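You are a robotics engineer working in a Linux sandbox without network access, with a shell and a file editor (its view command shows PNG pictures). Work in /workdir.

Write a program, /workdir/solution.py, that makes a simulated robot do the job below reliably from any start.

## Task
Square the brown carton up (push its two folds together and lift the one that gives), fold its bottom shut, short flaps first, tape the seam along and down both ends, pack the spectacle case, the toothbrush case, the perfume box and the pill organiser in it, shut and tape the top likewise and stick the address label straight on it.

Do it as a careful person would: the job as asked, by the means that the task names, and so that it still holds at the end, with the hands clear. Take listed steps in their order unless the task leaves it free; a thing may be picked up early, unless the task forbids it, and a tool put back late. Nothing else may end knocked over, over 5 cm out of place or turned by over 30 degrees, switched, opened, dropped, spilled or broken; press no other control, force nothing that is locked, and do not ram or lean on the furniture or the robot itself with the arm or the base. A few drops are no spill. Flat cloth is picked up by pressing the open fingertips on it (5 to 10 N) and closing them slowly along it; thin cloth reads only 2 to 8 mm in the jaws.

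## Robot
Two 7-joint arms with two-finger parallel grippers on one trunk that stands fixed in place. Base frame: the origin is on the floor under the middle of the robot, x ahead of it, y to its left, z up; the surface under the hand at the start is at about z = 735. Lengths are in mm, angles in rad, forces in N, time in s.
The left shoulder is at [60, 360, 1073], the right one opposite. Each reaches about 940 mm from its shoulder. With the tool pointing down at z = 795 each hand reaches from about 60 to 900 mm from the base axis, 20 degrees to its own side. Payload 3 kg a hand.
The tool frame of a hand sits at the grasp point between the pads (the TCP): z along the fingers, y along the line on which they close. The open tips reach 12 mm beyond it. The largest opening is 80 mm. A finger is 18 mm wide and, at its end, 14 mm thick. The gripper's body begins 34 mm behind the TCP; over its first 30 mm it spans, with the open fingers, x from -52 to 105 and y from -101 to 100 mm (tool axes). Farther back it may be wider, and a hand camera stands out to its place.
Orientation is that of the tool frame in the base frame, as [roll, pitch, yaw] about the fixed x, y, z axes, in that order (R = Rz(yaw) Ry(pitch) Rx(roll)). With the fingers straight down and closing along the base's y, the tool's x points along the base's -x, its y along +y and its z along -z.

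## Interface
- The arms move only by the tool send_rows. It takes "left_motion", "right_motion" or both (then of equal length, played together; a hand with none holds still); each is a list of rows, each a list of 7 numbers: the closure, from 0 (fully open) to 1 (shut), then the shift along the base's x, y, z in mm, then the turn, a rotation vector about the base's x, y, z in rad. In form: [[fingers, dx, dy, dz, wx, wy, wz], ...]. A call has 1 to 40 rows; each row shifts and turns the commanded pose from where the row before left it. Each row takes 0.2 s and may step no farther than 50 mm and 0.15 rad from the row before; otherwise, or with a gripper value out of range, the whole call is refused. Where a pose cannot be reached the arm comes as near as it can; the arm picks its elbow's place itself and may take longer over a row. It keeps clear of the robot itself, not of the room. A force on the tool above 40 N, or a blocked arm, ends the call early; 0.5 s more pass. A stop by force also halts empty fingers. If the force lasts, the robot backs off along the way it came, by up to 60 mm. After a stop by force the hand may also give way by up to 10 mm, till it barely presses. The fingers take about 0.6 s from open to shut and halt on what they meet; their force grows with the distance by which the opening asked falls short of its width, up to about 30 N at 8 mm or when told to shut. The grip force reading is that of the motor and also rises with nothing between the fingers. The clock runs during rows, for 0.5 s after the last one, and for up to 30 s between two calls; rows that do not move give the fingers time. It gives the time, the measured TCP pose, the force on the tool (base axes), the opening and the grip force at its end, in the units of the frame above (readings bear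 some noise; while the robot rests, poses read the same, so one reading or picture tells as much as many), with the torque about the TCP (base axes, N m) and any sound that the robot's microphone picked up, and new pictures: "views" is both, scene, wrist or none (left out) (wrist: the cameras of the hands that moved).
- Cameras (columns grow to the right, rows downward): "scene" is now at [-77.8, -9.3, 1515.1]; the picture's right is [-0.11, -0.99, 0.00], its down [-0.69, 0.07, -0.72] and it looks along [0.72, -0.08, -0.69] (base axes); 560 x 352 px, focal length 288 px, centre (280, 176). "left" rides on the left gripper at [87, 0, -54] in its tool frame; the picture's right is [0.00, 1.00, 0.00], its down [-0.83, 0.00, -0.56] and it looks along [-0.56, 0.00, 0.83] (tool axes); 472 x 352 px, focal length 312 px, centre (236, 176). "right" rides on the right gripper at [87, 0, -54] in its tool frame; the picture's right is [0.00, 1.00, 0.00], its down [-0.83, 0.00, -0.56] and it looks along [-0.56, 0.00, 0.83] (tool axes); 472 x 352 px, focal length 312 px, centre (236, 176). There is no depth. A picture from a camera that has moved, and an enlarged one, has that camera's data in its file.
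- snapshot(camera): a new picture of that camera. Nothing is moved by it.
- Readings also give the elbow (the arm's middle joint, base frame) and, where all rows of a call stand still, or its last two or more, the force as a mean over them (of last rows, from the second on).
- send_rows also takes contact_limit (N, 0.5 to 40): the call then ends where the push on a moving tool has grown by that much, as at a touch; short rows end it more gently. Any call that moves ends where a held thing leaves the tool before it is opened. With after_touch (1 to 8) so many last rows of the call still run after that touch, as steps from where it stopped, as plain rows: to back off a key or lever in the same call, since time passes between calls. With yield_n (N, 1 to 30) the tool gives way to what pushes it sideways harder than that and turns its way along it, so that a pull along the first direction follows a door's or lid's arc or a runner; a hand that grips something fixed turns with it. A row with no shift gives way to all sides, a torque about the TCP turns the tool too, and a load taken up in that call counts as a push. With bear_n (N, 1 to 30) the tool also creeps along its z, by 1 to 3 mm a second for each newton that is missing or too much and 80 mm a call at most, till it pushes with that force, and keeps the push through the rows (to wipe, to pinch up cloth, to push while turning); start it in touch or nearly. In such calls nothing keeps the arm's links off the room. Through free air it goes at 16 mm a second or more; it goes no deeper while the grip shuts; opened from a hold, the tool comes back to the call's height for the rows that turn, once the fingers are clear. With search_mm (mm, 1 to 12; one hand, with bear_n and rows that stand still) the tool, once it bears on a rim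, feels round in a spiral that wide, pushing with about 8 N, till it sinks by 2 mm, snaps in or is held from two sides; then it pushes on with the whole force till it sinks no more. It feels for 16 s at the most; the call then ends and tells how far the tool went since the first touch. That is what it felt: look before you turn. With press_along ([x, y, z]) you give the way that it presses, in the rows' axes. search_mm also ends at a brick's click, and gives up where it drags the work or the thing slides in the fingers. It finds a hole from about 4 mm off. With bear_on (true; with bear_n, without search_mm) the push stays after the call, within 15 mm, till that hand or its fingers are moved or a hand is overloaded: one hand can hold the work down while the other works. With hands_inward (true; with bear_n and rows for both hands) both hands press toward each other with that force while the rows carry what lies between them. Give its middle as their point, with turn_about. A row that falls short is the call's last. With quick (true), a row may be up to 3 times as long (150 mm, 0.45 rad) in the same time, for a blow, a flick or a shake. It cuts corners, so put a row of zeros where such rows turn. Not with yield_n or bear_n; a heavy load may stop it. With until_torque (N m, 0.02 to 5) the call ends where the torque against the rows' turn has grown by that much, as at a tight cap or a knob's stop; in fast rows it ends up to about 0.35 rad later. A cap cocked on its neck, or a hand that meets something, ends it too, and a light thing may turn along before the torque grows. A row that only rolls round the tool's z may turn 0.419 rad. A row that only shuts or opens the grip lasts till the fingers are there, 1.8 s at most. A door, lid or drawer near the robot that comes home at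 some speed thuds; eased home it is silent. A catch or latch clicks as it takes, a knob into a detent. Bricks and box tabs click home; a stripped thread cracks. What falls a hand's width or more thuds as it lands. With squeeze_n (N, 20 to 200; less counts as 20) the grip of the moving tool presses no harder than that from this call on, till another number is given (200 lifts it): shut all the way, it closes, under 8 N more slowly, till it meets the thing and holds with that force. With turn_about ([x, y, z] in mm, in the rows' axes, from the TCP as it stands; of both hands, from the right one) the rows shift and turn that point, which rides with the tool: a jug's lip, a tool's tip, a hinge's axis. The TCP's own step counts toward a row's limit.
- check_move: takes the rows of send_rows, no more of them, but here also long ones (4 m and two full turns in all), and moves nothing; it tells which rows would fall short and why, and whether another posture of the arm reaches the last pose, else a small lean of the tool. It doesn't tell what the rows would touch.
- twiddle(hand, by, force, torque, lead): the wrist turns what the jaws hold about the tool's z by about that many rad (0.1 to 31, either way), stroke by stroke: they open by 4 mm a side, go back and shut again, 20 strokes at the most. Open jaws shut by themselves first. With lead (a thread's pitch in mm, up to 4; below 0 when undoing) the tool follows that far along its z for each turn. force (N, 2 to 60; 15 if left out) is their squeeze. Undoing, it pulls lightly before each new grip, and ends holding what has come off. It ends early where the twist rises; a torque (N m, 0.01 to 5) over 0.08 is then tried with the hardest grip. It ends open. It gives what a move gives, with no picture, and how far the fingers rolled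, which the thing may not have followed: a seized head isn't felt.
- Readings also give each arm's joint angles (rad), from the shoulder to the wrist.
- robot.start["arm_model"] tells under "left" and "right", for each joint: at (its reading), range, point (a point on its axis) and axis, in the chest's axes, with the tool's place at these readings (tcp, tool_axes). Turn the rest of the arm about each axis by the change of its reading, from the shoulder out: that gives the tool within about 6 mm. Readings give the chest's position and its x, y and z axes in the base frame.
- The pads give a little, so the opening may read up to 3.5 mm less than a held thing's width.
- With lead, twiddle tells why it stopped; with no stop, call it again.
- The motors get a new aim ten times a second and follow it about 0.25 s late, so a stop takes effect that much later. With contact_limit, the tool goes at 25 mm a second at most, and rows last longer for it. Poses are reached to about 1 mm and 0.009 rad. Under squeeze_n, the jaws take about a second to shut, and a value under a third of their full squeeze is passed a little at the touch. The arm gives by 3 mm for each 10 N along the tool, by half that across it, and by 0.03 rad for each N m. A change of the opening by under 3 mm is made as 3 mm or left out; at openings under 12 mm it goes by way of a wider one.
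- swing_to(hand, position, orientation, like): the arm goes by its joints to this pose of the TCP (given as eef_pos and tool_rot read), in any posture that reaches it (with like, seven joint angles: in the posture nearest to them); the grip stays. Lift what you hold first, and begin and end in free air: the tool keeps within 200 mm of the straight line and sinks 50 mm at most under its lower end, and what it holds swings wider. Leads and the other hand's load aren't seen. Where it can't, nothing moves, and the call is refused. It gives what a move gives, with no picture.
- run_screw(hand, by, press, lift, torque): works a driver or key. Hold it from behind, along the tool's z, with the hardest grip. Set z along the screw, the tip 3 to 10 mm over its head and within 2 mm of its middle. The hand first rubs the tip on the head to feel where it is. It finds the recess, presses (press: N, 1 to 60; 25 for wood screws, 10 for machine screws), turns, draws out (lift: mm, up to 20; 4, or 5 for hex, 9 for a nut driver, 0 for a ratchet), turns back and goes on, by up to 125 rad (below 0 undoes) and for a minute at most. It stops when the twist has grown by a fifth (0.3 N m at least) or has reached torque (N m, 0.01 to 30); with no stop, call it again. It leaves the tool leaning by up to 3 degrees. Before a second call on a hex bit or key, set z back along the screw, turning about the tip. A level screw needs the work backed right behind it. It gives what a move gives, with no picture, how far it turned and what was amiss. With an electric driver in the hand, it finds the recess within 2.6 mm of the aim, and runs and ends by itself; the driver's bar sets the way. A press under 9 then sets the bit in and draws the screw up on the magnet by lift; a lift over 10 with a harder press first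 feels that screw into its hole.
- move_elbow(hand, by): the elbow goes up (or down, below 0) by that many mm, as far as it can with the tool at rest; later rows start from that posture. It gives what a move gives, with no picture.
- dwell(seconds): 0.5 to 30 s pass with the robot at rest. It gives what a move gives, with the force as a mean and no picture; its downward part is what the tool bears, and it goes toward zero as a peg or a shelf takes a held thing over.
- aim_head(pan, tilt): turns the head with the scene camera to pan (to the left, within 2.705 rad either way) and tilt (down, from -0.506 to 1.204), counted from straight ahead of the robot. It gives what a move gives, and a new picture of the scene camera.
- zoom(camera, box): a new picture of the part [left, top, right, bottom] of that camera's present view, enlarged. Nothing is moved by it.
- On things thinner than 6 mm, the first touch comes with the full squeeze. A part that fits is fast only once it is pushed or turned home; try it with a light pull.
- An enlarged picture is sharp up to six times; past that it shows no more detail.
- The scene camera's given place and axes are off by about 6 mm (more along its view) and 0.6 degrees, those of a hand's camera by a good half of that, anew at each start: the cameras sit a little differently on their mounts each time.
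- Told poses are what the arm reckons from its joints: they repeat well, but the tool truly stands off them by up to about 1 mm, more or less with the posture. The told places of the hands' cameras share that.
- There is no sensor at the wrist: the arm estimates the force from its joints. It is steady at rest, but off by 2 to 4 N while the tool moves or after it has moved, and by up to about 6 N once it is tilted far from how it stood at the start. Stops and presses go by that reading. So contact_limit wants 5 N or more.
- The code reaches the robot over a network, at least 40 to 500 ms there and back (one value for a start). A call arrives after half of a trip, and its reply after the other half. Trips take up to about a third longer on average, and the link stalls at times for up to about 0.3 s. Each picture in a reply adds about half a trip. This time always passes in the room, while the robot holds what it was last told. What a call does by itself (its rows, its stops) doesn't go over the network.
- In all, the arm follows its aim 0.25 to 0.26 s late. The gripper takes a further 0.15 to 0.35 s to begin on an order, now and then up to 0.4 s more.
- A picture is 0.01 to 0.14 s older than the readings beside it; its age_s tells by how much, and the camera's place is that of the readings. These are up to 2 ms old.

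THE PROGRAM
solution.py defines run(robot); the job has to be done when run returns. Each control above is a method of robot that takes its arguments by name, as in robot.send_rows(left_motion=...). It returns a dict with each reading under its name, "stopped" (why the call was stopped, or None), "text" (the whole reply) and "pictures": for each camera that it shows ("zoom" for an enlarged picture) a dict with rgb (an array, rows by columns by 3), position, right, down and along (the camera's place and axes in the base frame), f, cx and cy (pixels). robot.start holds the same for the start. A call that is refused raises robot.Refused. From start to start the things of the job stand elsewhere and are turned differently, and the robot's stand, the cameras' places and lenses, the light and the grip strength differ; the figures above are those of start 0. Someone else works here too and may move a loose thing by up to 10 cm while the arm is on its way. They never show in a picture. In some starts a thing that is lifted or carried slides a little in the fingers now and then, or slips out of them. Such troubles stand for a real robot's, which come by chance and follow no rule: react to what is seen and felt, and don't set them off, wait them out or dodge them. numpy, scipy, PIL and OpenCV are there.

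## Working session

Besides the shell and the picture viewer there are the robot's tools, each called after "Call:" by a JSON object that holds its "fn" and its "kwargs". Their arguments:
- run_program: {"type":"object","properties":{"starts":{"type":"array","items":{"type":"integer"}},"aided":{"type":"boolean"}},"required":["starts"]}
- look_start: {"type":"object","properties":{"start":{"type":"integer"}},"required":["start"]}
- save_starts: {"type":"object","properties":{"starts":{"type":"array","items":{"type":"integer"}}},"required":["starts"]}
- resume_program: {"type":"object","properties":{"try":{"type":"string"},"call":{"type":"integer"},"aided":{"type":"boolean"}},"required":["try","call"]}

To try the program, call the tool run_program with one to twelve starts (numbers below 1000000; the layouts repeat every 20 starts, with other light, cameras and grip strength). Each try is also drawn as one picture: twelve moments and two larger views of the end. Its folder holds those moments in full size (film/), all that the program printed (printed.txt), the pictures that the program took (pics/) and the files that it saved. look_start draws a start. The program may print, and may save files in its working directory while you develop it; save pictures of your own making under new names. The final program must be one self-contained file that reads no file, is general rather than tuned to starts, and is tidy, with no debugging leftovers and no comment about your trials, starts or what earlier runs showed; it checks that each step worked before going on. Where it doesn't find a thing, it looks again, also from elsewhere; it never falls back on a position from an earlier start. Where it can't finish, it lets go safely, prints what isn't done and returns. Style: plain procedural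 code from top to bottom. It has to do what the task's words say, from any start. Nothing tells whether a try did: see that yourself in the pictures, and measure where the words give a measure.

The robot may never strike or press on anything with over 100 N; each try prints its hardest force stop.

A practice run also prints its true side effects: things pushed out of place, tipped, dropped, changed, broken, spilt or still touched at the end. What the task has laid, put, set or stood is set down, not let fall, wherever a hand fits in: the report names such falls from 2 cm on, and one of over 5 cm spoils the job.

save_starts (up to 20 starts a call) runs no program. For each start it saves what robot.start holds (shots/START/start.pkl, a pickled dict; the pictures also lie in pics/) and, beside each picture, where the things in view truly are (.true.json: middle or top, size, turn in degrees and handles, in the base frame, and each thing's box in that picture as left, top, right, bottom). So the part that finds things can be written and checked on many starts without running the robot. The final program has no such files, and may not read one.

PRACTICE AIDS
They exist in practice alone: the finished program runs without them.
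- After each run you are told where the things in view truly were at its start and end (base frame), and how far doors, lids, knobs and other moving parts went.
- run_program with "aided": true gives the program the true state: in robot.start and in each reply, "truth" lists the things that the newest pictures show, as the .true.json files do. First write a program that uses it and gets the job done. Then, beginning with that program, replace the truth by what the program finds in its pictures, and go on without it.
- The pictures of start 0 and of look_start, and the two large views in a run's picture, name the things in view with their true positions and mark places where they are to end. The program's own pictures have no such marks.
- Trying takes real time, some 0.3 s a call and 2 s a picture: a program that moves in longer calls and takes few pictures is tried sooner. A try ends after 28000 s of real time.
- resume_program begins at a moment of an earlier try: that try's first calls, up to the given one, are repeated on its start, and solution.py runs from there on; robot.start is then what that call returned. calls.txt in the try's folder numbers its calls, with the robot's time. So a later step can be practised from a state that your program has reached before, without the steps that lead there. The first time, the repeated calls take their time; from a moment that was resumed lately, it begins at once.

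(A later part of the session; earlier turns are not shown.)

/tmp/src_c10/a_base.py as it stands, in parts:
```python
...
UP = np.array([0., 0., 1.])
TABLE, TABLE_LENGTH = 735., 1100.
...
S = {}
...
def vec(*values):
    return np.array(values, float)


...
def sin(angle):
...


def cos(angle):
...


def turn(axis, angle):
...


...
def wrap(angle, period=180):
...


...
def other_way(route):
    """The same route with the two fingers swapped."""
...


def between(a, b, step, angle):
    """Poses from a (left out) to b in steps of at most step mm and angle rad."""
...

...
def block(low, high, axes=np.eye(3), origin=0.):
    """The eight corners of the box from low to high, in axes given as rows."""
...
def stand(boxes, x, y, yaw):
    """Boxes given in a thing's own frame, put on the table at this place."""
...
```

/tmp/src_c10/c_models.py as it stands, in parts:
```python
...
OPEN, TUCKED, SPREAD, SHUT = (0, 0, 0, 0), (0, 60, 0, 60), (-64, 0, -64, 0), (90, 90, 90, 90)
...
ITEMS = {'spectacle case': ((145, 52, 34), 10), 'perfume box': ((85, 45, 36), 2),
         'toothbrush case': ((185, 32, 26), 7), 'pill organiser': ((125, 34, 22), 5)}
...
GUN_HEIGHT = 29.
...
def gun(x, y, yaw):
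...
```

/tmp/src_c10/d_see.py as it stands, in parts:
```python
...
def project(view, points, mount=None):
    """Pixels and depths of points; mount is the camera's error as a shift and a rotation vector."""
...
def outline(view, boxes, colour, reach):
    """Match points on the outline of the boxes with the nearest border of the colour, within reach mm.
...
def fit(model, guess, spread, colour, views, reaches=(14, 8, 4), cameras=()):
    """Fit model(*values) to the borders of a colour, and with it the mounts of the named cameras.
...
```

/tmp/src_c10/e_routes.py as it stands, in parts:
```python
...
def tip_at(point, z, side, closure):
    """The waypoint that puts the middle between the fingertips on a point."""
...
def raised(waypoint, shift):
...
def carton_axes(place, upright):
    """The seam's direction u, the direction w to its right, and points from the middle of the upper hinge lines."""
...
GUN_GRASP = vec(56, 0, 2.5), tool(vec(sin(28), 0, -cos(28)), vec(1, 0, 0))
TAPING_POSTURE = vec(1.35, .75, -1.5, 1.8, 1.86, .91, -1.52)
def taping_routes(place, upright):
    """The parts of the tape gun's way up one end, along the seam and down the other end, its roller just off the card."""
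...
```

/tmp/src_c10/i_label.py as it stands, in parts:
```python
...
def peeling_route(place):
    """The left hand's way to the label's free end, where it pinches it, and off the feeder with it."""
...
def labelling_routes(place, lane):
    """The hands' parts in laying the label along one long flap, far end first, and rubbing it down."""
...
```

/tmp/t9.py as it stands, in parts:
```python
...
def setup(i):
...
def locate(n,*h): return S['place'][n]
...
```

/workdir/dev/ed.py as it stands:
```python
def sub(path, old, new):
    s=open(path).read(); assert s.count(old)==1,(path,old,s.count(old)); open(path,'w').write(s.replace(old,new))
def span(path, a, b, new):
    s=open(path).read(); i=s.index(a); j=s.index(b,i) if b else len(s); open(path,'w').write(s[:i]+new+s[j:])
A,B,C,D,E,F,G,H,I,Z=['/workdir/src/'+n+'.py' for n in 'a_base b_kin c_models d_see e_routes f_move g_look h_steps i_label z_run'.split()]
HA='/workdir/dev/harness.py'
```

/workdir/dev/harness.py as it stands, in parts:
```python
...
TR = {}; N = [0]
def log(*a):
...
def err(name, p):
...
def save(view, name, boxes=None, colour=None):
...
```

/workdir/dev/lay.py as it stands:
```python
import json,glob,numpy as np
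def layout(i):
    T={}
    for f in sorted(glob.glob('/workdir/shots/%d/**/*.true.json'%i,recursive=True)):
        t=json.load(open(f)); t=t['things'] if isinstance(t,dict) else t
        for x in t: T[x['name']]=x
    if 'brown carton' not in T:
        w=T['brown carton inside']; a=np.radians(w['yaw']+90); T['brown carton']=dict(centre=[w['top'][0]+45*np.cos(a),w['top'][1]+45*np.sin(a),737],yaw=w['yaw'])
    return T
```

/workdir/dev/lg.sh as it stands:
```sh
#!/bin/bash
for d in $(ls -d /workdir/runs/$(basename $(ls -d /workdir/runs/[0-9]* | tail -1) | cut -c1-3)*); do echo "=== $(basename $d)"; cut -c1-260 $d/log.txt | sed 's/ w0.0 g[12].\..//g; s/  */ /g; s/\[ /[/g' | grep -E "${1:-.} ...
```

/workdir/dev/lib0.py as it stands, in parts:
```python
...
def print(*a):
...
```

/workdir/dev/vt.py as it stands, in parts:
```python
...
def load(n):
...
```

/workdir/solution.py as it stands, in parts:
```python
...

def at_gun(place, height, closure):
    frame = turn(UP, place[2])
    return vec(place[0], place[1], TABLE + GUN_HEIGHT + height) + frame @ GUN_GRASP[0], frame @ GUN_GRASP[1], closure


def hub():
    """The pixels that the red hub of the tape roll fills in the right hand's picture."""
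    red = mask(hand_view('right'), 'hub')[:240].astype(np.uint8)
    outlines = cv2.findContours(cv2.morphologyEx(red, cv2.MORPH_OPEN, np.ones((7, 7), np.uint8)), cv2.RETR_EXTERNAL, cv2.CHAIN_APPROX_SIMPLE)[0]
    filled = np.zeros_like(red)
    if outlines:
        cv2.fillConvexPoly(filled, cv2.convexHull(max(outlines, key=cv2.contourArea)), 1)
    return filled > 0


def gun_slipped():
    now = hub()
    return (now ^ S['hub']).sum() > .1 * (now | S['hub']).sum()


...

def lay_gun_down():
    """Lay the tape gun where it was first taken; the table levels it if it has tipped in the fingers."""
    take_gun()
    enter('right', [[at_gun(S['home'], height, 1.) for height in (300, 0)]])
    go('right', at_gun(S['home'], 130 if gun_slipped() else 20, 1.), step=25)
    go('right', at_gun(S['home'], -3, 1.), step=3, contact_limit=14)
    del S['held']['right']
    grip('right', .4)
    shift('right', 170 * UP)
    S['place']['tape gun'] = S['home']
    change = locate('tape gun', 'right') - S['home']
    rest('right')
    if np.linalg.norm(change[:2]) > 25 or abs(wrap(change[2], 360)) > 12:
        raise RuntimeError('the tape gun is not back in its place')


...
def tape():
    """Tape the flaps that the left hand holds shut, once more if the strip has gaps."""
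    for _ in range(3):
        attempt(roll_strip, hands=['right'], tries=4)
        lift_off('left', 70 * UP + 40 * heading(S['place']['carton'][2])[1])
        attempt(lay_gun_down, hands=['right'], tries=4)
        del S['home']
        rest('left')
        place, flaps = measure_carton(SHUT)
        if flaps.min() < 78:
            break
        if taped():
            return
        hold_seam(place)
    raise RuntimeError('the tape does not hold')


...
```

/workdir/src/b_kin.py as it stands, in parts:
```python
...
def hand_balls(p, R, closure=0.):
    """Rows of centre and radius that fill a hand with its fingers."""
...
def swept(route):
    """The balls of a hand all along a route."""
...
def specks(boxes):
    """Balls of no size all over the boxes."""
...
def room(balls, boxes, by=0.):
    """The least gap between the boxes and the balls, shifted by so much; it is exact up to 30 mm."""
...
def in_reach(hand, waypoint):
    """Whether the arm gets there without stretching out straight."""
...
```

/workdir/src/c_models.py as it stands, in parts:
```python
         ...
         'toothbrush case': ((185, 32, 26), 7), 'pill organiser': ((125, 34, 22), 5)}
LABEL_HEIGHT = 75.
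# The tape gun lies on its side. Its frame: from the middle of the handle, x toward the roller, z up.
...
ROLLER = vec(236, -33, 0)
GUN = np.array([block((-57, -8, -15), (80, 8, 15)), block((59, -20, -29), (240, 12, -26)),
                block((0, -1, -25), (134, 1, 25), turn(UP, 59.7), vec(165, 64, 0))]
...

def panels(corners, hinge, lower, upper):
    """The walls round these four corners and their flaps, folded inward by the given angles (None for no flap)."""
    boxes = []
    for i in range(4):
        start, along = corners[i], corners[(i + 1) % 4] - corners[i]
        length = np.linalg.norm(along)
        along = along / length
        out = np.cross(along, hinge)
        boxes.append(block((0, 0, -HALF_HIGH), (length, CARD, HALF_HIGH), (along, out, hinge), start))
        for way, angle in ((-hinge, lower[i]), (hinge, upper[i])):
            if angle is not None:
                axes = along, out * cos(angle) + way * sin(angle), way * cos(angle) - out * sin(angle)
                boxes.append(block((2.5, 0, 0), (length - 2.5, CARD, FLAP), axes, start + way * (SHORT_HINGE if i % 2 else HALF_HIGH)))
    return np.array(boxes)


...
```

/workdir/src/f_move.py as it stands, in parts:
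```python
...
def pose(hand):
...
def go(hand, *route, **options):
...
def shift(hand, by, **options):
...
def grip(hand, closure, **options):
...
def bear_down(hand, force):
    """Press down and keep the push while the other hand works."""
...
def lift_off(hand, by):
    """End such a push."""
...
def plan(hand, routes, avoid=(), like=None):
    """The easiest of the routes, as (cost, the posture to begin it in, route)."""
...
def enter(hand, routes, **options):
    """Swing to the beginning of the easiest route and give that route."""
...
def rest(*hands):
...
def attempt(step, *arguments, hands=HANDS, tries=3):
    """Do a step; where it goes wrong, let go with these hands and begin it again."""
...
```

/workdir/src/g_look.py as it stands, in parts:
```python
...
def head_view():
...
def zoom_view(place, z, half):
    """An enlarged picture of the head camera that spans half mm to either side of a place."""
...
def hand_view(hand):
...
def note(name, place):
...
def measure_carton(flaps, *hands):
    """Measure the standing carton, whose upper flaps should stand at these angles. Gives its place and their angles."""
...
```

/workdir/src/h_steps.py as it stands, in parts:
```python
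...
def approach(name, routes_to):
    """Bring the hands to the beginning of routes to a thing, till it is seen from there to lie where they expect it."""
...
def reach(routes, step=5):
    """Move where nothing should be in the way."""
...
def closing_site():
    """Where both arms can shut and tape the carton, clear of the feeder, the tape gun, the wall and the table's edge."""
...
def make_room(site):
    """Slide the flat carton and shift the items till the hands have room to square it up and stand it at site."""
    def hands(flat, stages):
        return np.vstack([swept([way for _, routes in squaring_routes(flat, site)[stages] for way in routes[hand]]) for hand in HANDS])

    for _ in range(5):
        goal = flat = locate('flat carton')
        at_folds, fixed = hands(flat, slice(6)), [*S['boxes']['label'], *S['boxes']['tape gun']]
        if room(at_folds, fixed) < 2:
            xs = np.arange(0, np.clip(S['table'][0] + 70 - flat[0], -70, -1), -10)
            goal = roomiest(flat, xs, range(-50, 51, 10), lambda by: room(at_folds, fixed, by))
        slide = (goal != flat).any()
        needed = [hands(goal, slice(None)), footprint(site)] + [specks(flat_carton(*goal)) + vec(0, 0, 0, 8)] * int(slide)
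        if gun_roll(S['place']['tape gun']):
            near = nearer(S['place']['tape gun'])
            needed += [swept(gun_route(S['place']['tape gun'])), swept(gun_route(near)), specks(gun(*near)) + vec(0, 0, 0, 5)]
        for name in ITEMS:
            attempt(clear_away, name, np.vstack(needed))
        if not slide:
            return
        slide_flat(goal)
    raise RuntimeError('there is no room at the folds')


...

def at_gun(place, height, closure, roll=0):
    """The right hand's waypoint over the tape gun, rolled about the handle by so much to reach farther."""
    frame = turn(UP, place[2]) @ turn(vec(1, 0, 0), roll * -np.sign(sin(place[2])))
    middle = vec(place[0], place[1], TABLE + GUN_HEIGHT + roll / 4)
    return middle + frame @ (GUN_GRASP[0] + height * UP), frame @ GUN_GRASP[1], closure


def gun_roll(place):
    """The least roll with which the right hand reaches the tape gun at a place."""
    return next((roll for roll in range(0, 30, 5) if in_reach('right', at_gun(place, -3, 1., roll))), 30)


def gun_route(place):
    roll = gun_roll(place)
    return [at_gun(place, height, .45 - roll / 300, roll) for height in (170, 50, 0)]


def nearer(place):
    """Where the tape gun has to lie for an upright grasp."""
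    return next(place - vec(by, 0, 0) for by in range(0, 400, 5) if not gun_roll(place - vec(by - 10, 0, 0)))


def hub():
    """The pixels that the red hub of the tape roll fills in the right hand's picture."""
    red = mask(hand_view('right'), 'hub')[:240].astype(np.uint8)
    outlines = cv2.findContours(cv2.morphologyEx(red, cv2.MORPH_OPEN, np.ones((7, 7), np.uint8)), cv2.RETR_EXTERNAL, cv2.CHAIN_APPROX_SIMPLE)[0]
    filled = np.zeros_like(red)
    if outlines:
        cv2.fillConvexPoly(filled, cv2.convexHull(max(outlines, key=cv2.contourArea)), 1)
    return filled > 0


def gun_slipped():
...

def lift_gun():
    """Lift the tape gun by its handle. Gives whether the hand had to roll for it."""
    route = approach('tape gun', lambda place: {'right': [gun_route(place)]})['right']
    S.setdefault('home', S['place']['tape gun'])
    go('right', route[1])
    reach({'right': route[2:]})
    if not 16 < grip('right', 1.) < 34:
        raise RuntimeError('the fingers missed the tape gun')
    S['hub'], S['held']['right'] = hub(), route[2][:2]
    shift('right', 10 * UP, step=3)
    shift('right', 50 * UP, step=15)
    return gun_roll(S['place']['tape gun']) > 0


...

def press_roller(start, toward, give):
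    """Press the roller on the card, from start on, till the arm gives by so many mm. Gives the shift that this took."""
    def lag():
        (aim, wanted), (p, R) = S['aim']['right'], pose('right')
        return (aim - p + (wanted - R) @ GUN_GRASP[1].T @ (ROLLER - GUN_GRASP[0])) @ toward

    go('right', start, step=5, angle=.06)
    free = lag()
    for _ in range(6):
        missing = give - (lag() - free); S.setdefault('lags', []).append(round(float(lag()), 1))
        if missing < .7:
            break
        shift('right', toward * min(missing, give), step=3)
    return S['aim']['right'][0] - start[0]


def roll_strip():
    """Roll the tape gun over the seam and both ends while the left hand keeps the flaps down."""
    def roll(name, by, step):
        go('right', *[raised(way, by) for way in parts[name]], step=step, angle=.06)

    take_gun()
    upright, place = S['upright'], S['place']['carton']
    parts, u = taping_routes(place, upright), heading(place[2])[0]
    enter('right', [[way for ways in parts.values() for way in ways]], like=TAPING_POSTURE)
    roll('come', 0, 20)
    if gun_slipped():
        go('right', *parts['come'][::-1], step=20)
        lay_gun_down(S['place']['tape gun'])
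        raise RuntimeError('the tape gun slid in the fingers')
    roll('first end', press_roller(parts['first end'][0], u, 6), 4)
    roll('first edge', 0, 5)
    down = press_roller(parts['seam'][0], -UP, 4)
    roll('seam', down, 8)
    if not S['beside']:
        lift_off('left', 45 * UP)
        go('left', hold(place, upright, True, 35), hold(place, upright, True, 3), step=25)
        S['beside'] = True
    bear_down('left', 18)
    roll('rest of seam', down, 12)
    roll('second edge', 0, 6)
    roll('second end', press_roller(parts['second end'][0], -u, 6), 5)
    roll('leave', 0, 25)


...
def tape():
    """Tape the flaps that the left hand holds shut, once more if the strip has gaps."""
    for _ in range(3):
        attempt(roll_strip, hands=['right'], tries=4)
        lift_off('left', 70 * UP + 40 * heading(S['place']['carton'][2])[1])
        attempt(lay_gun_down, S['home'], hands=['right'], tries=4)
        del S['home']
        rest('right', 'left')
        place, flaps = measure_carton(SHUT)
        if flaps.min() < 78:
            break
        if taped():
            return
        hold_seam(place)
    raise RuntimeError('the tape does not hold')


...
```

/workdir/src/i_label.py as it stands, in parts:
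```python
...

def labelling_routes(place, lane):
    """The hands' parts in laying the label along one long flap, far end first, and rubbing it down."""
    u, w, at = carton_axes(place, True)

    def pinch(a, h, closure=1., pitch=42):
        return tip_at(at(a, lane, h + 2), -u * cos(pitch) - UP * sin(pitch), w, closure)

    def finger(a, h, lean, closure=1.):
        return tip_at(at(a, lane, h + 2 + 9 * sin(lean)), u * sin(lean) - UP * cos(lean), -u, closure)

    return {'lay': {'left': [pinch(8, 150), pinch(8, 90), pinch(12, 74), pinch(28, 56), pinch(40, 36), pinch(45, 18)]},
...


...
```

```bash
cd /workdir; python3 - <<'E'
exec(open('/workdir/dev/ed.py').read())
span(H,"def gun_roll(","def hub():",'''def gun_roll(place):
    """The least roll with which the right hand reaches the tape gun at a place."""
    return next((roll for roll in range(0, 40, 4) if in_reach('right', at_gun(place, -3, 1., roll))), 40)


def gun_route(place, roll):
    return [at_gun(place, height, .45 - roll / 400, roll) for height in (170, 50, 0)]


def nearer(place):
    """Where the tape gun has to lie for an upright grasp."""
    return next(place - vec(by, 0, 0) for by in range(0, 400, 5) if not gun_roll(place - vec(by - 8, 0, 0)))


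''')
span(H,"def lift_gun():","def press_roller(",'''def grasp_gun(roll=0):
    """Lift the tape gun by its handle, just off the table."""
    route = approach('tape gun', lambda place: {'right': [gun_route(place, roll)]})['right']
    S.setdefault('home', S['place']['tape gun'])
    go('right', route[1])
    reach({'right': route[2:]})
    if not 16 < grip('right', 1.) < 28 + roll / 3:
        raise RuntimeError('the fingers missed the tape gun')
    S['hub'], S['held']['right'] = hub(), route[2][:2]
    shift('right', 10 * UP, step=3)


def release_gun(goal, roll=0):
    """Lower the tape gun onto goal and let it go; the table levels it if it has tipped in the fingers."""
    go('right', at_gun(goal, -3, 1., roll), step=3, contact_limit=14)
    del S['held']['right']
    grip('right', .35)
    go('right', at_gun(goal, 170, .35, roll))
    note('tape gun', goal)
    change = locate('tape gun', 'right') - goal
    if np.linalg.norm(change[:2]) > 20 or abs(wrap(change[2], 360)) > 12:
        raise RuntimeError('the tape gun does not lie where it should')


def shift_gun(goal):
    """Shift the tape gun low over the table, to or from a place that only a rolled hand reaches."""
    roll = max(gun_roll(goal), gun_roll(S['place']['tape gun']))
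    grasp_gun(roll)
    go('right', raised(at_gun(goal, 0, 1., roll), 10 * UP), step=8)
    release_gun(goal, roll)


def take_gun():
    if gun_roll(S['place']['tape gun']):
        shift_gun(nearer(S['place']['tape gun']))
    grasp_gun()
    shift('right', 230 * UP, step=25)


def lay_gun_down():
    """Lay the tape gun where it was first taken, or as near to there as the upright hand reaches."""
    if 'right' not in S['held']:
        take_gun()
    goal = nearer(S['home']) if gun_roll(S['home']) else S['home']
    enter('right', [[at_gun(goal, height, 1.) for height in (240, 0)]])
    go('right', at_gun(goal, 130 if gun_slipped() else 20, 1.), step=25)
    release_gun(goal)


''')
sub(H,"lay_gun_down(S['place']['tape gun'])","lay_gun_down()")
sub(H,'''        attempt(lay_gun_down, S['home'], hands=['right'], tries=4)
''','''        attempt(lay_gun_down, hands=['right'], tries=4)
        if gun_roll(S['home']):
            attempt(shift_gun, S['home'], hands=['right'])
''')
span(H,"        if gun_roll(S['place']['tape gun']):\n            near","        for name in ITEMS:\n            attempt(clear_away",'''        far = S['place']['tape gun']
        if gun_roll(far):
            needed += [swept(gun_route(place, gun_roll(far))) for place in (far, nearer(far))] + [specks(gun(*nearer(far))) + vec(0, 0, 0, 5)]
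''')
E
cat > /tmp/t18.py <<'E'
__name__='x'; exec(open('/tmp/t9.py').read())
np.set_printoptions(precision=0,suppress=True,linewidth=200)
for i in (2,6,10,15,18):
    setup(i); g=S['place']['tape gun']; roll=gun_roll(g); n=nearer(g); o='%2d gun%s roll %d near %d'%(i,g,roll,n[0])
    o+=' cost %.0f %.0f'%(plan('right',[gun_route(g,roll)])[0],plan('right',[gun_route(n,roll)+[gun_route(g,roll)[2]]])[0])
    o+=' tab %d'%((lambda b:(b[:,2]-b[:,3]).min()-TABLE)(swept(gun_route(g,roll))))
    for k in ITEMS: o+=' %s%s %d %d'%(k[:4],S['place'][k],room(swept(gun_route(g,roll)),S['boxes'][k]),room(swept(gun_route(n,roll)),S['boxes'][k])) if S['place'][k][1]<-100 else ''
    print(o,S['table'])
E
python3 /tmp/t18.py | sed 's/\. / /g; s/  */ /g'
```

```text
 2 gun[ 907 -389 -85.] roll 24 near 842 cost 1 1 tab 12 toot[ 794 -379 -77.] 0 -13 pill[ 706 -405 109.] 30 10 (593, -685, 423)
 6 gun[ 906 -381 -95.] roll 24 near 836 cost 1 1 tab 12 toot[ 742 -467 -99.] 24 0 pill[ 658 -460 71.] 30 30 (593, -685, 423)
10 gun[ 874 -373 -97.] roll 12 near 834 cost 1 1 tab 15 toot[ 740 -427 -84.] 26 17 pill[ 671 -442 -92.] 30 30 (593, -685, 423)
15 gun[ 930 -470 -88.] roll 40 near 835 cost 10 10 tab 4 toot[ 809 -458 -89.] -13 -17 pill[ 714 -547 -65.] 30 1 (645, -735, 372)
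18 gun[ 885 -320 -97.] roll 16 near 830 cost 1 1 tab 14 toot[ 705 -421 69.] 28 11 pill[ 597 -389 -77.] 30 30 (545, -635, 472)
```

```bash
cd /workdir; python3 - <<'E'
exec(open('/workdir/dev/ed.py').read())
span(H,"def at_gun(","def hub():",'''def at_gun(place, height, closure):
    """The right hand's waypoint over the tape gun, rolled about the handle where it would not reach upright."""
    for roll in range(0, 41, 4):
        frame = turn(UP, place[2]) @ turn(vec(1, 0, 0), roll * -np.sign(sin(place[2])))
        grasp = vec(place[0], place[1], TABLE + GUN_HEIGHT + roll / 5) + frame @ GUN_GRASP[0], frame @ GUN_GRASP[1], closure
        if in_reach('right', grasp):
            break
    return raised(grasp, height * frame[:, 2])


def pulling_places(place):
    """The places by which the tape gun is pulled nearer, till the upright hand reaches it."""
    places = [place]
    while at_gun(places[-1] + vec(8, 0, 0) * (len(places) > 1), 0, 0.)[0][2] > TABLE + GUN_HEIGHT + GUN_GRASP[0][2] + .1:
        places.append(places[-1] - vec(8, 0, 0))
    return places


''')
span(H,"def grasp_gun(","def press_roller(",'''def grasp_gun():
    route = approach('tape gun', lambda place: {'right': [[at_gun(place, height, .38) for height in (170, 50, 0)]]})['right']
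    S.setdefault('home', S['place']['tape gun'])
    go('right', route[1])
    reach({'right': route[2:]})
    if not 16 < grip('right', 1.) < 36:
        raise RuntimeError('the fingers missed the tape gun')
    S['hub'], S['held']['right'] = hub(), route[2][:2]


def release_gun(goal):
    del S['held']['right']
    grip('right', .62)
    grip('right', .38)
    go('right', at_gun(goal, 170, .38))
    note('tape gun', goal)
    change = locate('tape gun', 'right') - goal
    if np.linalg.norm(change[:2]) > 20 or abs(wrap(change[2], 360)) > 12:
        raise RuntimeError('the tape gun does not lie where it should')


def take_gun():
    """Lift the tape gun in an upright grasp, for which a far one is first pulled nearer."""
    for _ in range(3):
        grasp_gun()
        places = pulling_places(S['place']['tape gun'])
        if len(places) == 1:
            shift('right', 10 * UP, step=3)
            return shift('right', 230 * UP, step=25)
        go('right', *[at_gun(place, 0, 1.) for place in places], step=5, angle=.04)
        release_gun(places[-1])
    raise RuntimeError('the tape gun is out of reach')


def lay_gun_down():
    """Lay the tape gun where it was first taken; the table levels it if it has tipped in the fingers."""
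    if 'right' not in S['held']:
        take_gun()
    enter('right', [[at_gun(S['home'], height, 1.) for height in (240, 0)]])
    go('right', at_gun(S['home'], 130 if gun_slipped() else 30, 1.), step=25)
    go('right', at_gun(S['home'], -3, 1.), step=3, contact_limit=14)
    release_gun(S['home'])


''')
sub(H,'''        if gun_roll(S['home']):
            attempt(shift_gun, S['home'], hands=['right'])
''','')
span(H,"        far = S['place']['tape gun']\n","        for name in ITEMS:\n            attempt(clear_away",'''        for place in pulling_places(S['place']['tape gun']):
            needed += [hand_balls(*at_gun(place, 0, .38)), specks(gun(*place))]
''')
E
cat > dev/g1.py <<'E'
def gun_true(tag):
    head_view(); t = TR['red tape gun']; log(tag, t['handles'][0], t['centre'], t['yaw'], t.get('tilt'), 'red tape gun' in S['seen'], 'w', S['right_width'], 'F', S['right_contact_force'], S['right_joint angles'])
_grip = grip
def grip(hand, c, **k):
    r = _grip(hand, c, **k)
    if S.get('gv'): save(hand_view('right'), 'G%03d' % N[0]); gun_true('grip %.2f' % c)
    return r
def extra_step():
    make_room(vec(*closing_site()[:2], 64)); S['gv'] = 1
    take_gun(); enter('right', [[(vec(780, -200, 1150), taping_routes(vec(700, -50, 126), True)['come'][0][1])]], like=TAPING_POSTURE); hub()
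    lay_gun_down(); rest('right'); gun_true('end')
E
python3 dev/build.py - - 0 1 dev/g1.py
```

```text
(no output)
```

Call:
{"fn": "run_program", "kwargs": {"starts": [15,2], "aided": true}}

```text
start 15: the program ran to its end; ended at 161 s after 111 calls; force stops 0; side effects: none; picture: runs/087_start15/film.png
truly, at the start (base frame, mm): spectacle case middle [770.0, 271.0, 752.0], turned 172.0 degrees; brown carton inside top [699.0, -43.0, 823.0], turned -85.0 degrees; toothbrush case middle [809.0, -458.0, 748.0], turned -89.0 degrees; perfume box middle [840.0, 164.0, 753.0], turned 66.0 degrees; pill organiser middle [714.0, -547.0, 746.0], turned -65.0 degrees; address label middle [947.0, 223.0, 810.0], turned -72.0 degrees; brown carton back bottom flap middle [665.0, -216.0, 747.0], turned to 0.0 degrees (shut 90.0, open 0.0); brown carton back wall middle [759.0, -208.0, 747.0], turned to 178.0 degrees (shut 90.0, open 0.0); brown carton front bottom flap middle [650.0, -47.0, 737.0], turned to 0.0 degrees (shut 90.0, open 0.0); brown carton back top flap middle [852.0, -200.0, 747.0], turned to 0.0 degrees (shut 90.0, open 0.0); brown carton left bottom flap middle [651.0, -12.0, 744.0], turned to 0.0 degrees (shut 90.0, open 0.0)
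truly, at the end (base frame, mm): spectacle case middle [770.0, 271.0, 752.0], turned 172.0 degrees; brown carton inside top [699.0, -43.0, 823.0], turned -85.0 degrees; toothbrush case middle [764.0, -459.0, 748.0], turned -90.0 degrees; perfume box middle [840.0, 164.0, 753.0], turned 66.0 degrees; pill organiser middle [714.0, -547.0, 746.0], turned -65.0 degrees; address label middle [947.0, 223.0, 810.0], turned -72.0 degrees
truly, parts that move: brown carton back bottom flap turns from 90 (shut) to 0 (open) degrees: 0 at the start, 0 to 0 on the way, 0 at the end; brown carton back wall turns from 90 (shut) to 0 (open) degrees: 178 at the start, 178 to 178 on the way, 178 at the end; brown carton front bottom flap turns from 90 (shut) to 0 (open) degrees: 0 at the start, 0 to 0 on the way, 0 at the end; brown carton back top flap turns from 90 (shut) to 0 (open) degrees: 0 at the start, 0 to 0 on the way, 0 at the end; brown carton left bottom flap turns from 90 (shut) to 0 (open) degrees: 0 at the start, 0 to 0 on the way, 0 at the end; brown carton left wall turns from 90 (shut) to 0 (open) degrees: 2 at the start, 2 to 2 on the way, 2 at the end; brown carton left top flap turns from 90 (shut) to 0 (open) degrees: 0 at the start, 0 to 0 on the way, 0 at the end; brown carton front top flap turns from 90 (shut) to 0 (open) degrees: 0 at the start, 0 to 0 on the way, 0 at the end

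start 2: the program ran to its end; ended at 117 s after 111 calls; force stops 0; side effects: none; picture: runs/087_start2/film.png
truly, at the start (base frame, mm): brown carton middle [698.0, 14.0, 737.0], turned -77.0 degrees; spectacle case middle [678.0, 262.0, 752.0], turned -82.0 degrees; brown carton inside top [655.0, 3.0, 823.0], turned -77.0 degrees; toothbrush case middle [794.0, -379.0, 748.0], turned -77.0 degrees; perfume box middle [797.0, 283.0, 753.0], turned 127.0 degrees; pill organiser middle [706.0, -405.0, 746.0], turned 109.0 degrees; address label middle [898.0, 250.0, 810.0], turned -89.0 degrees; brown carton back bottom flap middle [646.0, -173.0, 747.0], turned to 0.0 degrees (shut 90.0, open 0.0); brown carton right bottom flap middle [658.0, -206.0, 740.0], turned to -0.0 degrees (shut 90.0, open 0.0); brown carton front bottom flap middle [607.0, -8.0, 737.0], turned to 0.0 degrees (shut 90.0, open 0.0); brown carton left bottom flap middle [603.0, 27.0, 744.0], turned to 0.0 degrees (shut 90.0, open 0.0); brown carton back wall middle [737.0, -152.0, 747.0], turned to 178.0 degrees (shut 90.0, open 0.0); brown carton left wall middle [690.0, 48.0, 744.0], turned to 2.0 degrees (shut 90.0, open 0.0); brown carton left top flap middle [778.0, 68.0, 744.0], turned to 0.0 degrees (shut 90.0, open 0.0); brown carton front top flap middle [790.0, 35.0, 737.0], turned to 0.0 degrees (shut 90.0, open 0.0); label feeder middle [924.0, 250.0, 772.0], turned -89.0 degrees
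truly, at the end (base frame, mm): spectacle case middle [678.0, 262.0, 752.0], turned -82.0 degrees; brown carton inside top [655.0, 3.0, 823.0], turned -77.0 degrees; toothbrush case middle [772.0, -439.0, 748.0], turned -78.0 degrees; perfume box middle [797.0, 283.0, 753.0], turned 127.0 degrees; pill organiser middle [705.0, -405.0, 746.0], turned 108.0 degrees; address label middle [898.0, 250.0, 810.0], turned -89.0 degrees
truly, parts that move: brown carton back bottom flap turns from 90 (shut) to 0 (open) degrees: 0 at the start, 0 to 0 on the way, 0 at the end; brown carton right bottom flap turns from 90 (shut) to 0 (open) degrees: -0 at the start, -0 to -0 on the way, -0 at the end; brown carton front bottom flap turns from 90 (shut) to 0 (open) degrees: 0 at the start, 0 to 0 on the way, 0 at the end; brown carton left bottom flap turns from 90 (shut) to 0 (open) degrees: 0 at the start, 0 to 0 on the way, 0 at the end; brown carton back wall turns from 90 (shut) to 0 (open) degrees: 178 at the start, 178 to 178 on the way, 178 at the end; brown carton left wall turns from 90 (shut) to 0 (open) degrees: 2 at the start, 2 to 2 on the way, 2 at the end; brown carton left top flap turns from 90 (shut) to 0 (open) degrees: 0 at the start, 0 to 0 on the way, 0 at the end; brown carton front top flap turns from 90 (shut) to 0 (open) degrees: 0 at the start, 0 to 0 on the way, 0 at the end
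```

```bash
cd /workdir; dev/lg.sh | cut -c1-210
```

```text
=== 087_start15
[0] ## find the things
[5] flat carton [753.2 -110.9 4.6] err [1.8 12.8 -0.4] [0.76]
[26] spectacle case [771.1 271.5 -9. ] err [1.1 0.5 -1. ] [0.74, 0.74]
[28] perfume box [841.9 162.9 64.9] err [1.9 -1.1 -1.1] [1.0, 1.0]
[30] toothbrush case [805.3 -458.7 -90.4] err [-3.7 -0.7 -1.4] [1.0, 1.0]
[32] pill organiser [710.4 -546.5 114.4] err [-3.6 0.5 -0.6] [1.0, 1.0]
[34] tape gun [900.3 -454.8 -86.1] err [-2.7 -0.8 -0.1] [0.83, 0.4]
[36] label [949. 221.6 17.7] err [2. -1.4 -0.3] [0.88]
[36] == mark 1 t=35
[37] flat carton [750.1 -124.1 4.6] err [-1.3 -0.5 -0.4] [0.96, 0.96]
[41] toothbrush case ('right',) [807. -458. -89.6] err [-2. -0. -0.6] [0.75, 0.75]
[53] toothbrush case ('right',) [762.7 -458.6 89.5] err [-1.3 0.4 -0.5] [0.75, 0.75]
[58] tape gun ('right',) [901.2 -453.9 -84.6] err [-1.8 0.1 1.4] [0.55, 0.55]
[63] grip 1.00 [904.0, -455.0, 764.0] [923.0, -547.0, 777.0] -88.0 24 True w 21.9 F [-1.4, -2.1, 8.5] [-0.11, 1.318, -0.063, 0.846, -0.648, 0.59, -1.166]
[64] hub 53270 0.000 true tcp [55.5 0.6 13.6] dir [92.9 17.4 7.3] grip 33.4 F [-1.4, -2.1, 8.5]
[68] grip 0.62 [838.0, -452.0, 764.0] [864.0, -544.0, 764.0] -84.0 0 True w 30.0 F [0.9, -0.8, 2.4] [-0.11, 1.23, 0.01, 0.913, -0.583, 0.984, -1.443]
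[71] grip 0.38 [838.0, -452.0, 764.0] [864.0, -544.0, 764.0] -84.0 0 True w 50.1 F [1.0, -0.8, 2.4] [-0.11, 1.23, 0.01, 0.913, -0.583, 0.984, -1.443]
[74] tape gun ('right',) [836.2 -453.1 -82.9] err [-1.8 -1.1 1.1] [0.62, 0.62]
[78] tape gun ('right',) [836.4 -453. -82.8] err [-1.6 -1. 1.2] [0.62, 0.61]
[83] grip 1.00 [836.0, -453.0, 764.0] [864.0, -543.0, 764.0] -84.0 0 True w 21.9 F [0.5, 1.1, 2.6] [-0.072, 1.222, -0.063, 0.955, -0.527, 0.927, -1.468]
[84] hub 57369 0.077 true tcp [57.6 -0.3 2.9] dir [93.7 16.9 0.3] grip 33.0 F [0.5, 1.1, 2.6]
[92] hub 56186 0.022 true tcp [57. -0.5 2.6] dir [93.5 17. 0.5] grip 32.7 F [0.4, -2.1, -4.4]
[98] hub 54770 0.046 true tcp [56.6 -0.4 2.7] dir [93. 17.4 -0.2] grip 33.2 F [0.1, -1.8, -2.4]
[103] grip 0.62 [902.0, -452.0, 764.0] [929.0, -544.0, 764.0] -84.0 1 True w 32.1 F [2.8, -1.0, 2.5] [-0.14, 1.344, -0.005, 0.813, -0.723, 0.592, -1.178]
[106] grip 0.38 [902.0, -452.0, 764.0] [929.0, -544.0, 764.0] -84.0 0 True w 49.8 F [1.3, -1.5, 1.0] [-0.138, 1.347, -0.007, 0.812, -0.723, 0.59, -1.176]
[109] tape gun ('right',) [901. -451.8 -82.3] err [-1. 0.2 1.7] [0.58, 0.58]
[111] end [902.0, -452.0, 764.0] [929.0, -544.0, 764.0] -84.0 0 False w 49.8 F [0.1, -0.4, 0.4] [-0.007, -0.506, 0.005, 1.908, 0.0, 1.733, 0.002]
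=== 087_start2
[0] ## find the things
[5] flat carton [709.1 -67.6 13.2] err [-8.1 1.2 0.2] [0.93]
[26] spectacle case [678.8 265.5 -83. ] err [0.8 3.5 -1. ] [0.89, 0.89]
[28] perfume box [797.7 284.9 -53. ] err [0.7 1.9 0. ] [1.0, 1.0]
[30] toothbrush case [792.8 -378.1 -78.3] err [-1.2 0.9 -1.3] [1.0, 1.0]
[32] pill organiser [705. -404. 108.4] err [-1. 1. -0.6] [1.0, 1.0]
[34] tape gun [905.5 -387.4 -84.9] err [-1.5 1.6 0.1] [0.8, 0.4]
[36] label [899.1 251.2 0.9] err [1.1 1.2 -0.1] [0.99]
[36] == mark 1 t=27
[37] flat carton [716.8 -68. 13. ] err [-0.3 0.8 -0. ] [1.0, 1.0]
[41] toothbrush case ('right',) [793.2 -378.4 -77.3] err [-0.8 0.6 -0.3] [0.78, 0.78]
[48] send_rows stopped in row 10 (right hand): touch
[53] toothbrush case ('right',) [771.3 -438.8 -77.7] err [-0.7 0.2 0.3] [0.77, 0.77]
[58] tape gun ('right',) [906.3 -387.7 -84.1] err [-0.7 1.3 0.9] [0.57, 0.58]
[63] grip 1.00 [909.0, -389.0, 765.0] [931.0, -481.0, 770.0] -87.0 9 True w 27.4 F [-2.8, -0.8, 7.8] [-0.054, 1.323, 0.005, 0.827, -0.756, 0.654, -1.073]
[64] hub 42450 0.000 true tcp [53.3 0.4 11.6] dir [93.5 14.8 -1.1] grip 22.9 F [-2.8, -0.8, 7.8]
[68] grip 0.62 [844.0, -389.0, 764.0] [871.0, -480.0, 764.0] -84.0 0 True w 30.0 F [1.2, -0.5, 1.3] [-0.056, 1.248, 0.084, 0.881, -0.66, 1.045, -1.358]
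[71] grip 0.38 [844.0, -389.0, 764.0] [871.0, -480.0, 764.0] -84.0 0 True w 49.9 F [1.2, -0.5, 1.2] [-0.056, 1.248, 0.084, 0.881, -0.66, 1.045, -1.36]
[74] tape gun ('right',) [843.1 -388.1 -82.5] err [-0.9 0.9 1.5] [0.65, 0.66]
[78] tape gun ('right',) [842.9 -388.2 -82.3] err [-1.1 0.8 1.7] [0.64, 0.64]
[83] grip 1.00 [842.0, -389.0, 764.0] [872.0, -479.0, 764.0] -82.0 0 True w 22.1 F [-1.9, 0.0, 1.5] [0.019, 1.246, -0.073, 0.904, -0.499, 0.984, -1.422]
[84] hub 55303 0.232 true tcp [55.8 1. 2.3] dir [93.1 18.3 0.3] grip 22.8 F [-1.9, 0.0, 1.5]
[92] hub 54463 0.036 true tcp [54.7 0.2 1.3] dir [93.4 17.6 -0.1] grip 23.5 F [1.6, -1.6, -4.9]
[98] hub 54319 0.036 true tcp [56. 1.6 2.3] dir [93.2 18.2 -0.3] grip 22.9 F [-0.9, 1.0, -4.6]
[103] grip 0.62 [907.0, -388.0, 764.0] [935.0, -479.0, 764.0] -83.0 0 True w 32.5 F [-1.1, 0.7, 3.6] [-0.024, 1.347, -0.063, 0.805, -0.674, 0.632, -1.117]
[106] grip 0.38 [907.0, -388.0, 764.0] [935.0, -479.0, 764.0] -83.0 0 True w 49.5 F [-3.2, 0.2, 0.9] [-0.024, 1.344, -0.066, 0.815, -0.679, 0.616, -1.107]
[109] tape gun ('right',) [907. -387.3 -82.5] err [-0. 0.7 0.5] [0.56, 0.55]
[111] end [907.0, -388.0, 764.0] [935.0, -479.0, 764.0] -83.0 0 False w 49.5 F [0.6, -0.4, 0.7] [-0.005, -0.503, 0.005, 1.902, -0.002, 1.737, -0.003]
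```

```bash
cd /workdir; python3 dev/mont.py 3 1 runs/087_start15/f058_0.png runs/087_start15/f058_1.png runs/087_start15/f078_1.png runs/087_start2/f034_0.png runs/087_start2/f109_1.png runs/087_start2/f078_1.png
```

```text
(no output)
```

View /workdir/m.png

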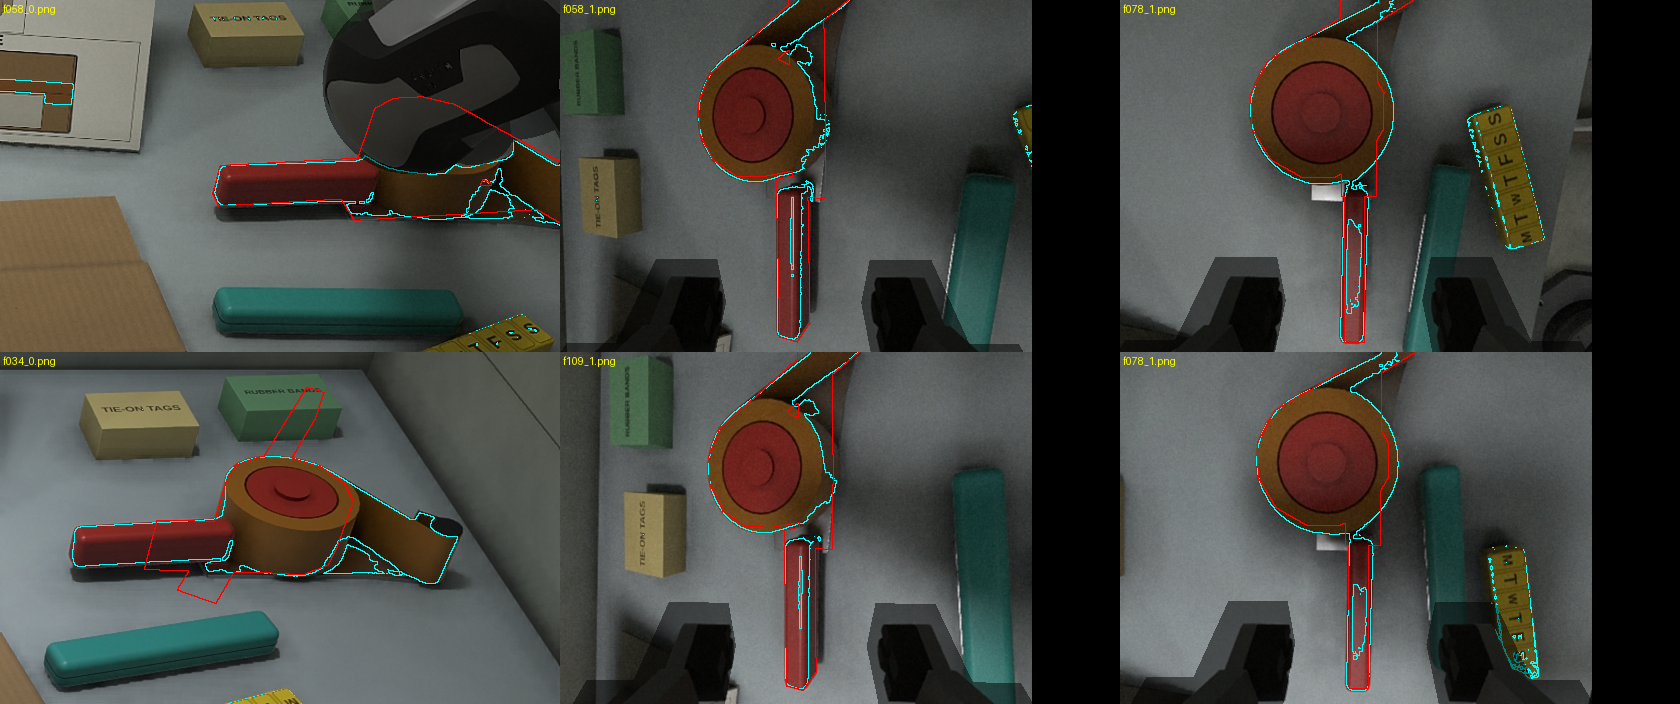

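```bash
cd /workdir; cat > /tmp/t19.py <<'E'
import glob,pickle,re
exec(''.join(open(f).read() for f in sorted(glob.glob('/workdir/src/[a-h]_*.py'))))
np.set_printoptions(precision=1, suppress=True, linewidth=220)
data=[]
for lg in sorted(glob.glob('/workdir/runs/08[1-7]*/log.txt')):
    for m in re.finditer(r"\[(\d+)\] tape gun \('right',\)",open(lg).read()):
        try: d=pickle.load(open(lg[:-7]+'f%03d.pkl'%int(m[1]),'rb'))
        except Exception: continue
        t=d['TR'].get('red tape gun')
        if t and not t.get('tilt'): data.append((lg[14:-8]+':'+m[1],d,vec(*t['handles'][0][:2],t['yaw'])))
print(len(data))
def shape(p,plate):
    hx0,hx1,hw,hh,rx,ry,r,rh,sx,sy,sa,sl=p
    B=[block((hx0,-hw,-hh),(hx1,hw,hh)),block((0,-1,-25),(sl,1,25),turn(UP,sa),vec(sx,sy,0))]+[block((-r,-r*.268,-rh),(r,r*.268,rh),turn(UP,a),vec(rx,ry,0)) for a in range(0,180,30)]
    return np.array(B+[block((59,-20,-29),(240,12,-26))]*plate)
def ev(p,plate,reach=6):
    out=[]
    for n,d,t in data:
        S.update(d['S']); m=lambda x,y,a: stand(shape(p,plate)+UP*GUN_HEIGHT,x,y,a)
        v,k=fit(m,t,(50,50,30),'gun',d['views']); kh=fit(m,t,(50,50,30),'gun',d['views'][:1])[1]; out.append((*(v-t),k,kh))
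    o=np.array(out); print('mean',o[:,:3].mean(0),'sd',o[:,:3].std(0),'match',np.sort((o[:,3]*100).astype(int)),'head',np.sort((o[:,4]*100).astype(int)))
p=vec(-57,80,8,15,132,27,49,25,165,64,59.7,134); ev(p,1); ev(p,0)
for it in range(4):
    M=[]
    for n,d,t in data:
        S.update(d['S']); v=fit(lambda x,y,a: stand(shape(p,0)+UP*GUN_HEIGHT,x,y,a),t,(1,1,.5),'gun',d['views'],(8,))[0] if it>1 else t
        M+=[(w,v,d['S']['mount'][w['camera']],outline(w,stand(shape(p,0)+UP*GUN_HEIGHT,*v),'gun',8)) for w in d['views']]
    def f(x):
        r=[]
        for w,v,mt,(e,s,nm,b,_) in M:
            c=stand(shape(x,0)+UP*GUN_HEIGHT,*v).reshape(-1,3); a,bb=c[e.T]; r.append(((project(w,a+(bb-a)*s,mt)[0]-b)*nm).sum(1))
        return np.r_[np.concatenate(r),(x-p)*1.]
    p=least_squares(f,p,loss='cauchy',f_scale=1.5).x; print(p)
ev(p,0); ev(p,1)
E
python3 /tmp/t19.py
```

```text
21
mean [ 0.2 -0.   1. ] sd [1.3 0.9 0.4] match [53 56 57 59 61 61 63 64 64 64 65 65 65 65 66 66 66 66 66 67 67] head [76 78 78 78 79 79 79 79 79 79 79 80 80 81 81 81 82 82 82 82 83]
mean [ 0.1 -0.1  1.2] sd [1.4 1.4 0.4] match [54 57 58 59 61 61 63 63 64 64 64 64 65 65 66 67 67 67 67 67 68] head [71 73 73 73 74 74 75 75 75 75 76 76 76 76 77 77 78 78 78 80 80]
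[-56.9  73.2   9.6  13.9 130.5  25.9  52.1  26.1 167.3  64.5  59.7 134. ]
[-56.9  69.4   9.6  13.8 130.4  25.8  52.2  26.2 167.3  64.6  59.6 134. ]
[-57.1  69.2   9.8  13.7 130.4  26.   52.3  26.1 167.5  64.6  59.7 134. ]
[-57.1  69.1   9.8  13.7 130.5  26.1  52.3  26.  167.5  64.7  59.7 134. ]
mean [-0.8 -0.1  0.1] sd [0.9 0.7 0.3] match [67 67 67 69 80 81 81 81 81 81 83 83 83 83 85 85 85 86 87 87 89] head [70 70 72 72 73 73 74 74 75 75 75 75 76 77 77 77 78 78 79 80 82]
mean [-0.8  0.   0.1] sd [0.9 0.7 0.3] match [61 61 63 64 80 80 80 81 81 81 81 81 81 82 82 82 82 83 86 86 88] head [69 72 73 75 75 76 76 76 77 77 78 78 78 79 79 80 80 81 82 83 83]
```

```bash
cd /workdir; python3 - <<'E'
exec(open('/workdir/dev/ed.py').read())
span(C,"GUN = np.array(","\n\ndef panels",'''GUN = np.array([block((-57, -10, -14), (70, 10, 14)), block((0, -1, -25), (134, 1, 25), turn(UP, 59.7), vec(167.5, 64.7, 0))]
               + [block((-52, -14, -26), (52, 14, 26), turn(UP, a), vec(130.5, 26, 0)) for a in range(0, 180, 30)])
''')
span(I,"def labelling_routes(",None,'''def labelling_routes(place):
    """The hands' parts in laying the label along the near long flap, far end first, and pressing it down all over."""
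    u, w, at = carton_axes(place, True)

    def pinch(a, h, closure=1., pitch=42):
        return tip_at(at(a, LABEL_LANE, h + 2), -u * cos(pitch) - UP * sin(pitch), w, closure)

    def finger(a, b, h, lean=0):
        return tip_at(at(a, LABEL_LANE + b, h + 2 + 9 * sin(lean)), u * sin(lean) - UP * cos(lean), -u, 1.)

    return {'lay': [pinch(8, 150), pinch(8, 90), pinch(12, 74), pinch(28, 56), pinch(40, 36), pinch(45, 18)],
            'pin': [finger(-60, 0, 110, 25), finger(-34, 0, 20, 25), finger(-34, 0, 3, 25)],
            'leave': [pinch(45, 22, .85), pinch(85, 24, .85), pinch(130, 120, .85)],
            'feel': [finger(-15, 0, 25), finger(-15, 0, 3)],
            'dab': [finger(a, b, h) for b in (0, 23, -23) for a in np.linspace(-46, 46, 6) for h in (10, -2, -2, 10)]}


def take_label():
    route = approach('label', lambda place: {'left': [peeling_route(place), other_way(peeling_route(place))]})['left']
    go('left', route[1], step=20)
    go('left', route[2], step=5)
    go('left', route[3], step=2)
    grip('left', 1.)
    go('left', *route[4:], step=8)
    return route


def stick_label():
    place, _ = measure_carton(SHUT)
    route = take_label()
    parts = labelling_routes(place)
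    if route[0][1][2, 1] * parts['lay'][0][1][2, 1] < 0:
        for name in ('lay', 'leave'):
            parts[name] = other_way(parts[name])
    enter('left', [parts['lay'] + parts['leave']])
    enter('right', [parts['pin'] + parts['feel'] + parts['dab'][::20]])
    for i, way in enumerate(parts['lay'][1:]):
        go('left', way, step=6); peek('lay%d' % i)
    go('right', *parts['pin'], step=10)
    bear_down('right', 8); peek('pin')
    go('left', parts['leave'][0], step=5); peek('open')
    for i, way in enumerate(between(parts['leave'][0], parts['leave'][1], 14, 1)):
        go('left', way, step=4); peek('leave%d' % i)
    go('left', parts['leave'][2], step=20)
    rest('left')
    lift_off('right', 30 * UP); peek('lifted')
    go('right', *parts['feel'], step=15)
    bear_down('right', 8)
    down = UP * (pose('right')[0][2] - parts['feel'][1][0][2] + 3); log('down', down)
    lift_off('right', 12 * UP)
    for i, way in enumerate(parts['dab']):
        if i % 20 == 2: go('right', raised(way, down)); log('dab', S['right_contact_force'])
        if i % 20 == 3: go('right', *[raised(way, down) for way in parts['dab'][i:i + 19]])
        if i < 2: go('right', raised(way, down))
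    shift('right', 100 * UP)
    rest('right'); peek('end'); log(TR['address label'])


def peek(tag):
    save(zoom_view(S['place']['carton'], 860, 170), 'L_' + tag); save(hand_view('right'), 'R_' + tag); t = TR.get('address label'); u, w, at = carton_axes(S['place']['carton'], True); c = vec(*t['centre']) - at(0, 0, 0)
    log(tag, 'label a %.0f b %.0f h %.0f yaw %.0f' % (c @ u, c @ w, c[2], wrap(t['yaw'] + 90 - S['place']['carton'][2])), t.get('tilt'), t.get('foot_top_z'), 'address label' in S['seen'], S['left_contact_force'], S['right_contact_force'], err('carton', S['place']['carton']))
''')
sub(C,"LABEL_HEIGHT = 75.","# How high the label lies on its feeder, and how far to the right of the seam its middle is to go.\nLABEL_HEIGHT, LABEL_LANE = 75., -43.")
E
python3 dev/build.py - - 0 15
```

```text
(no output)
```

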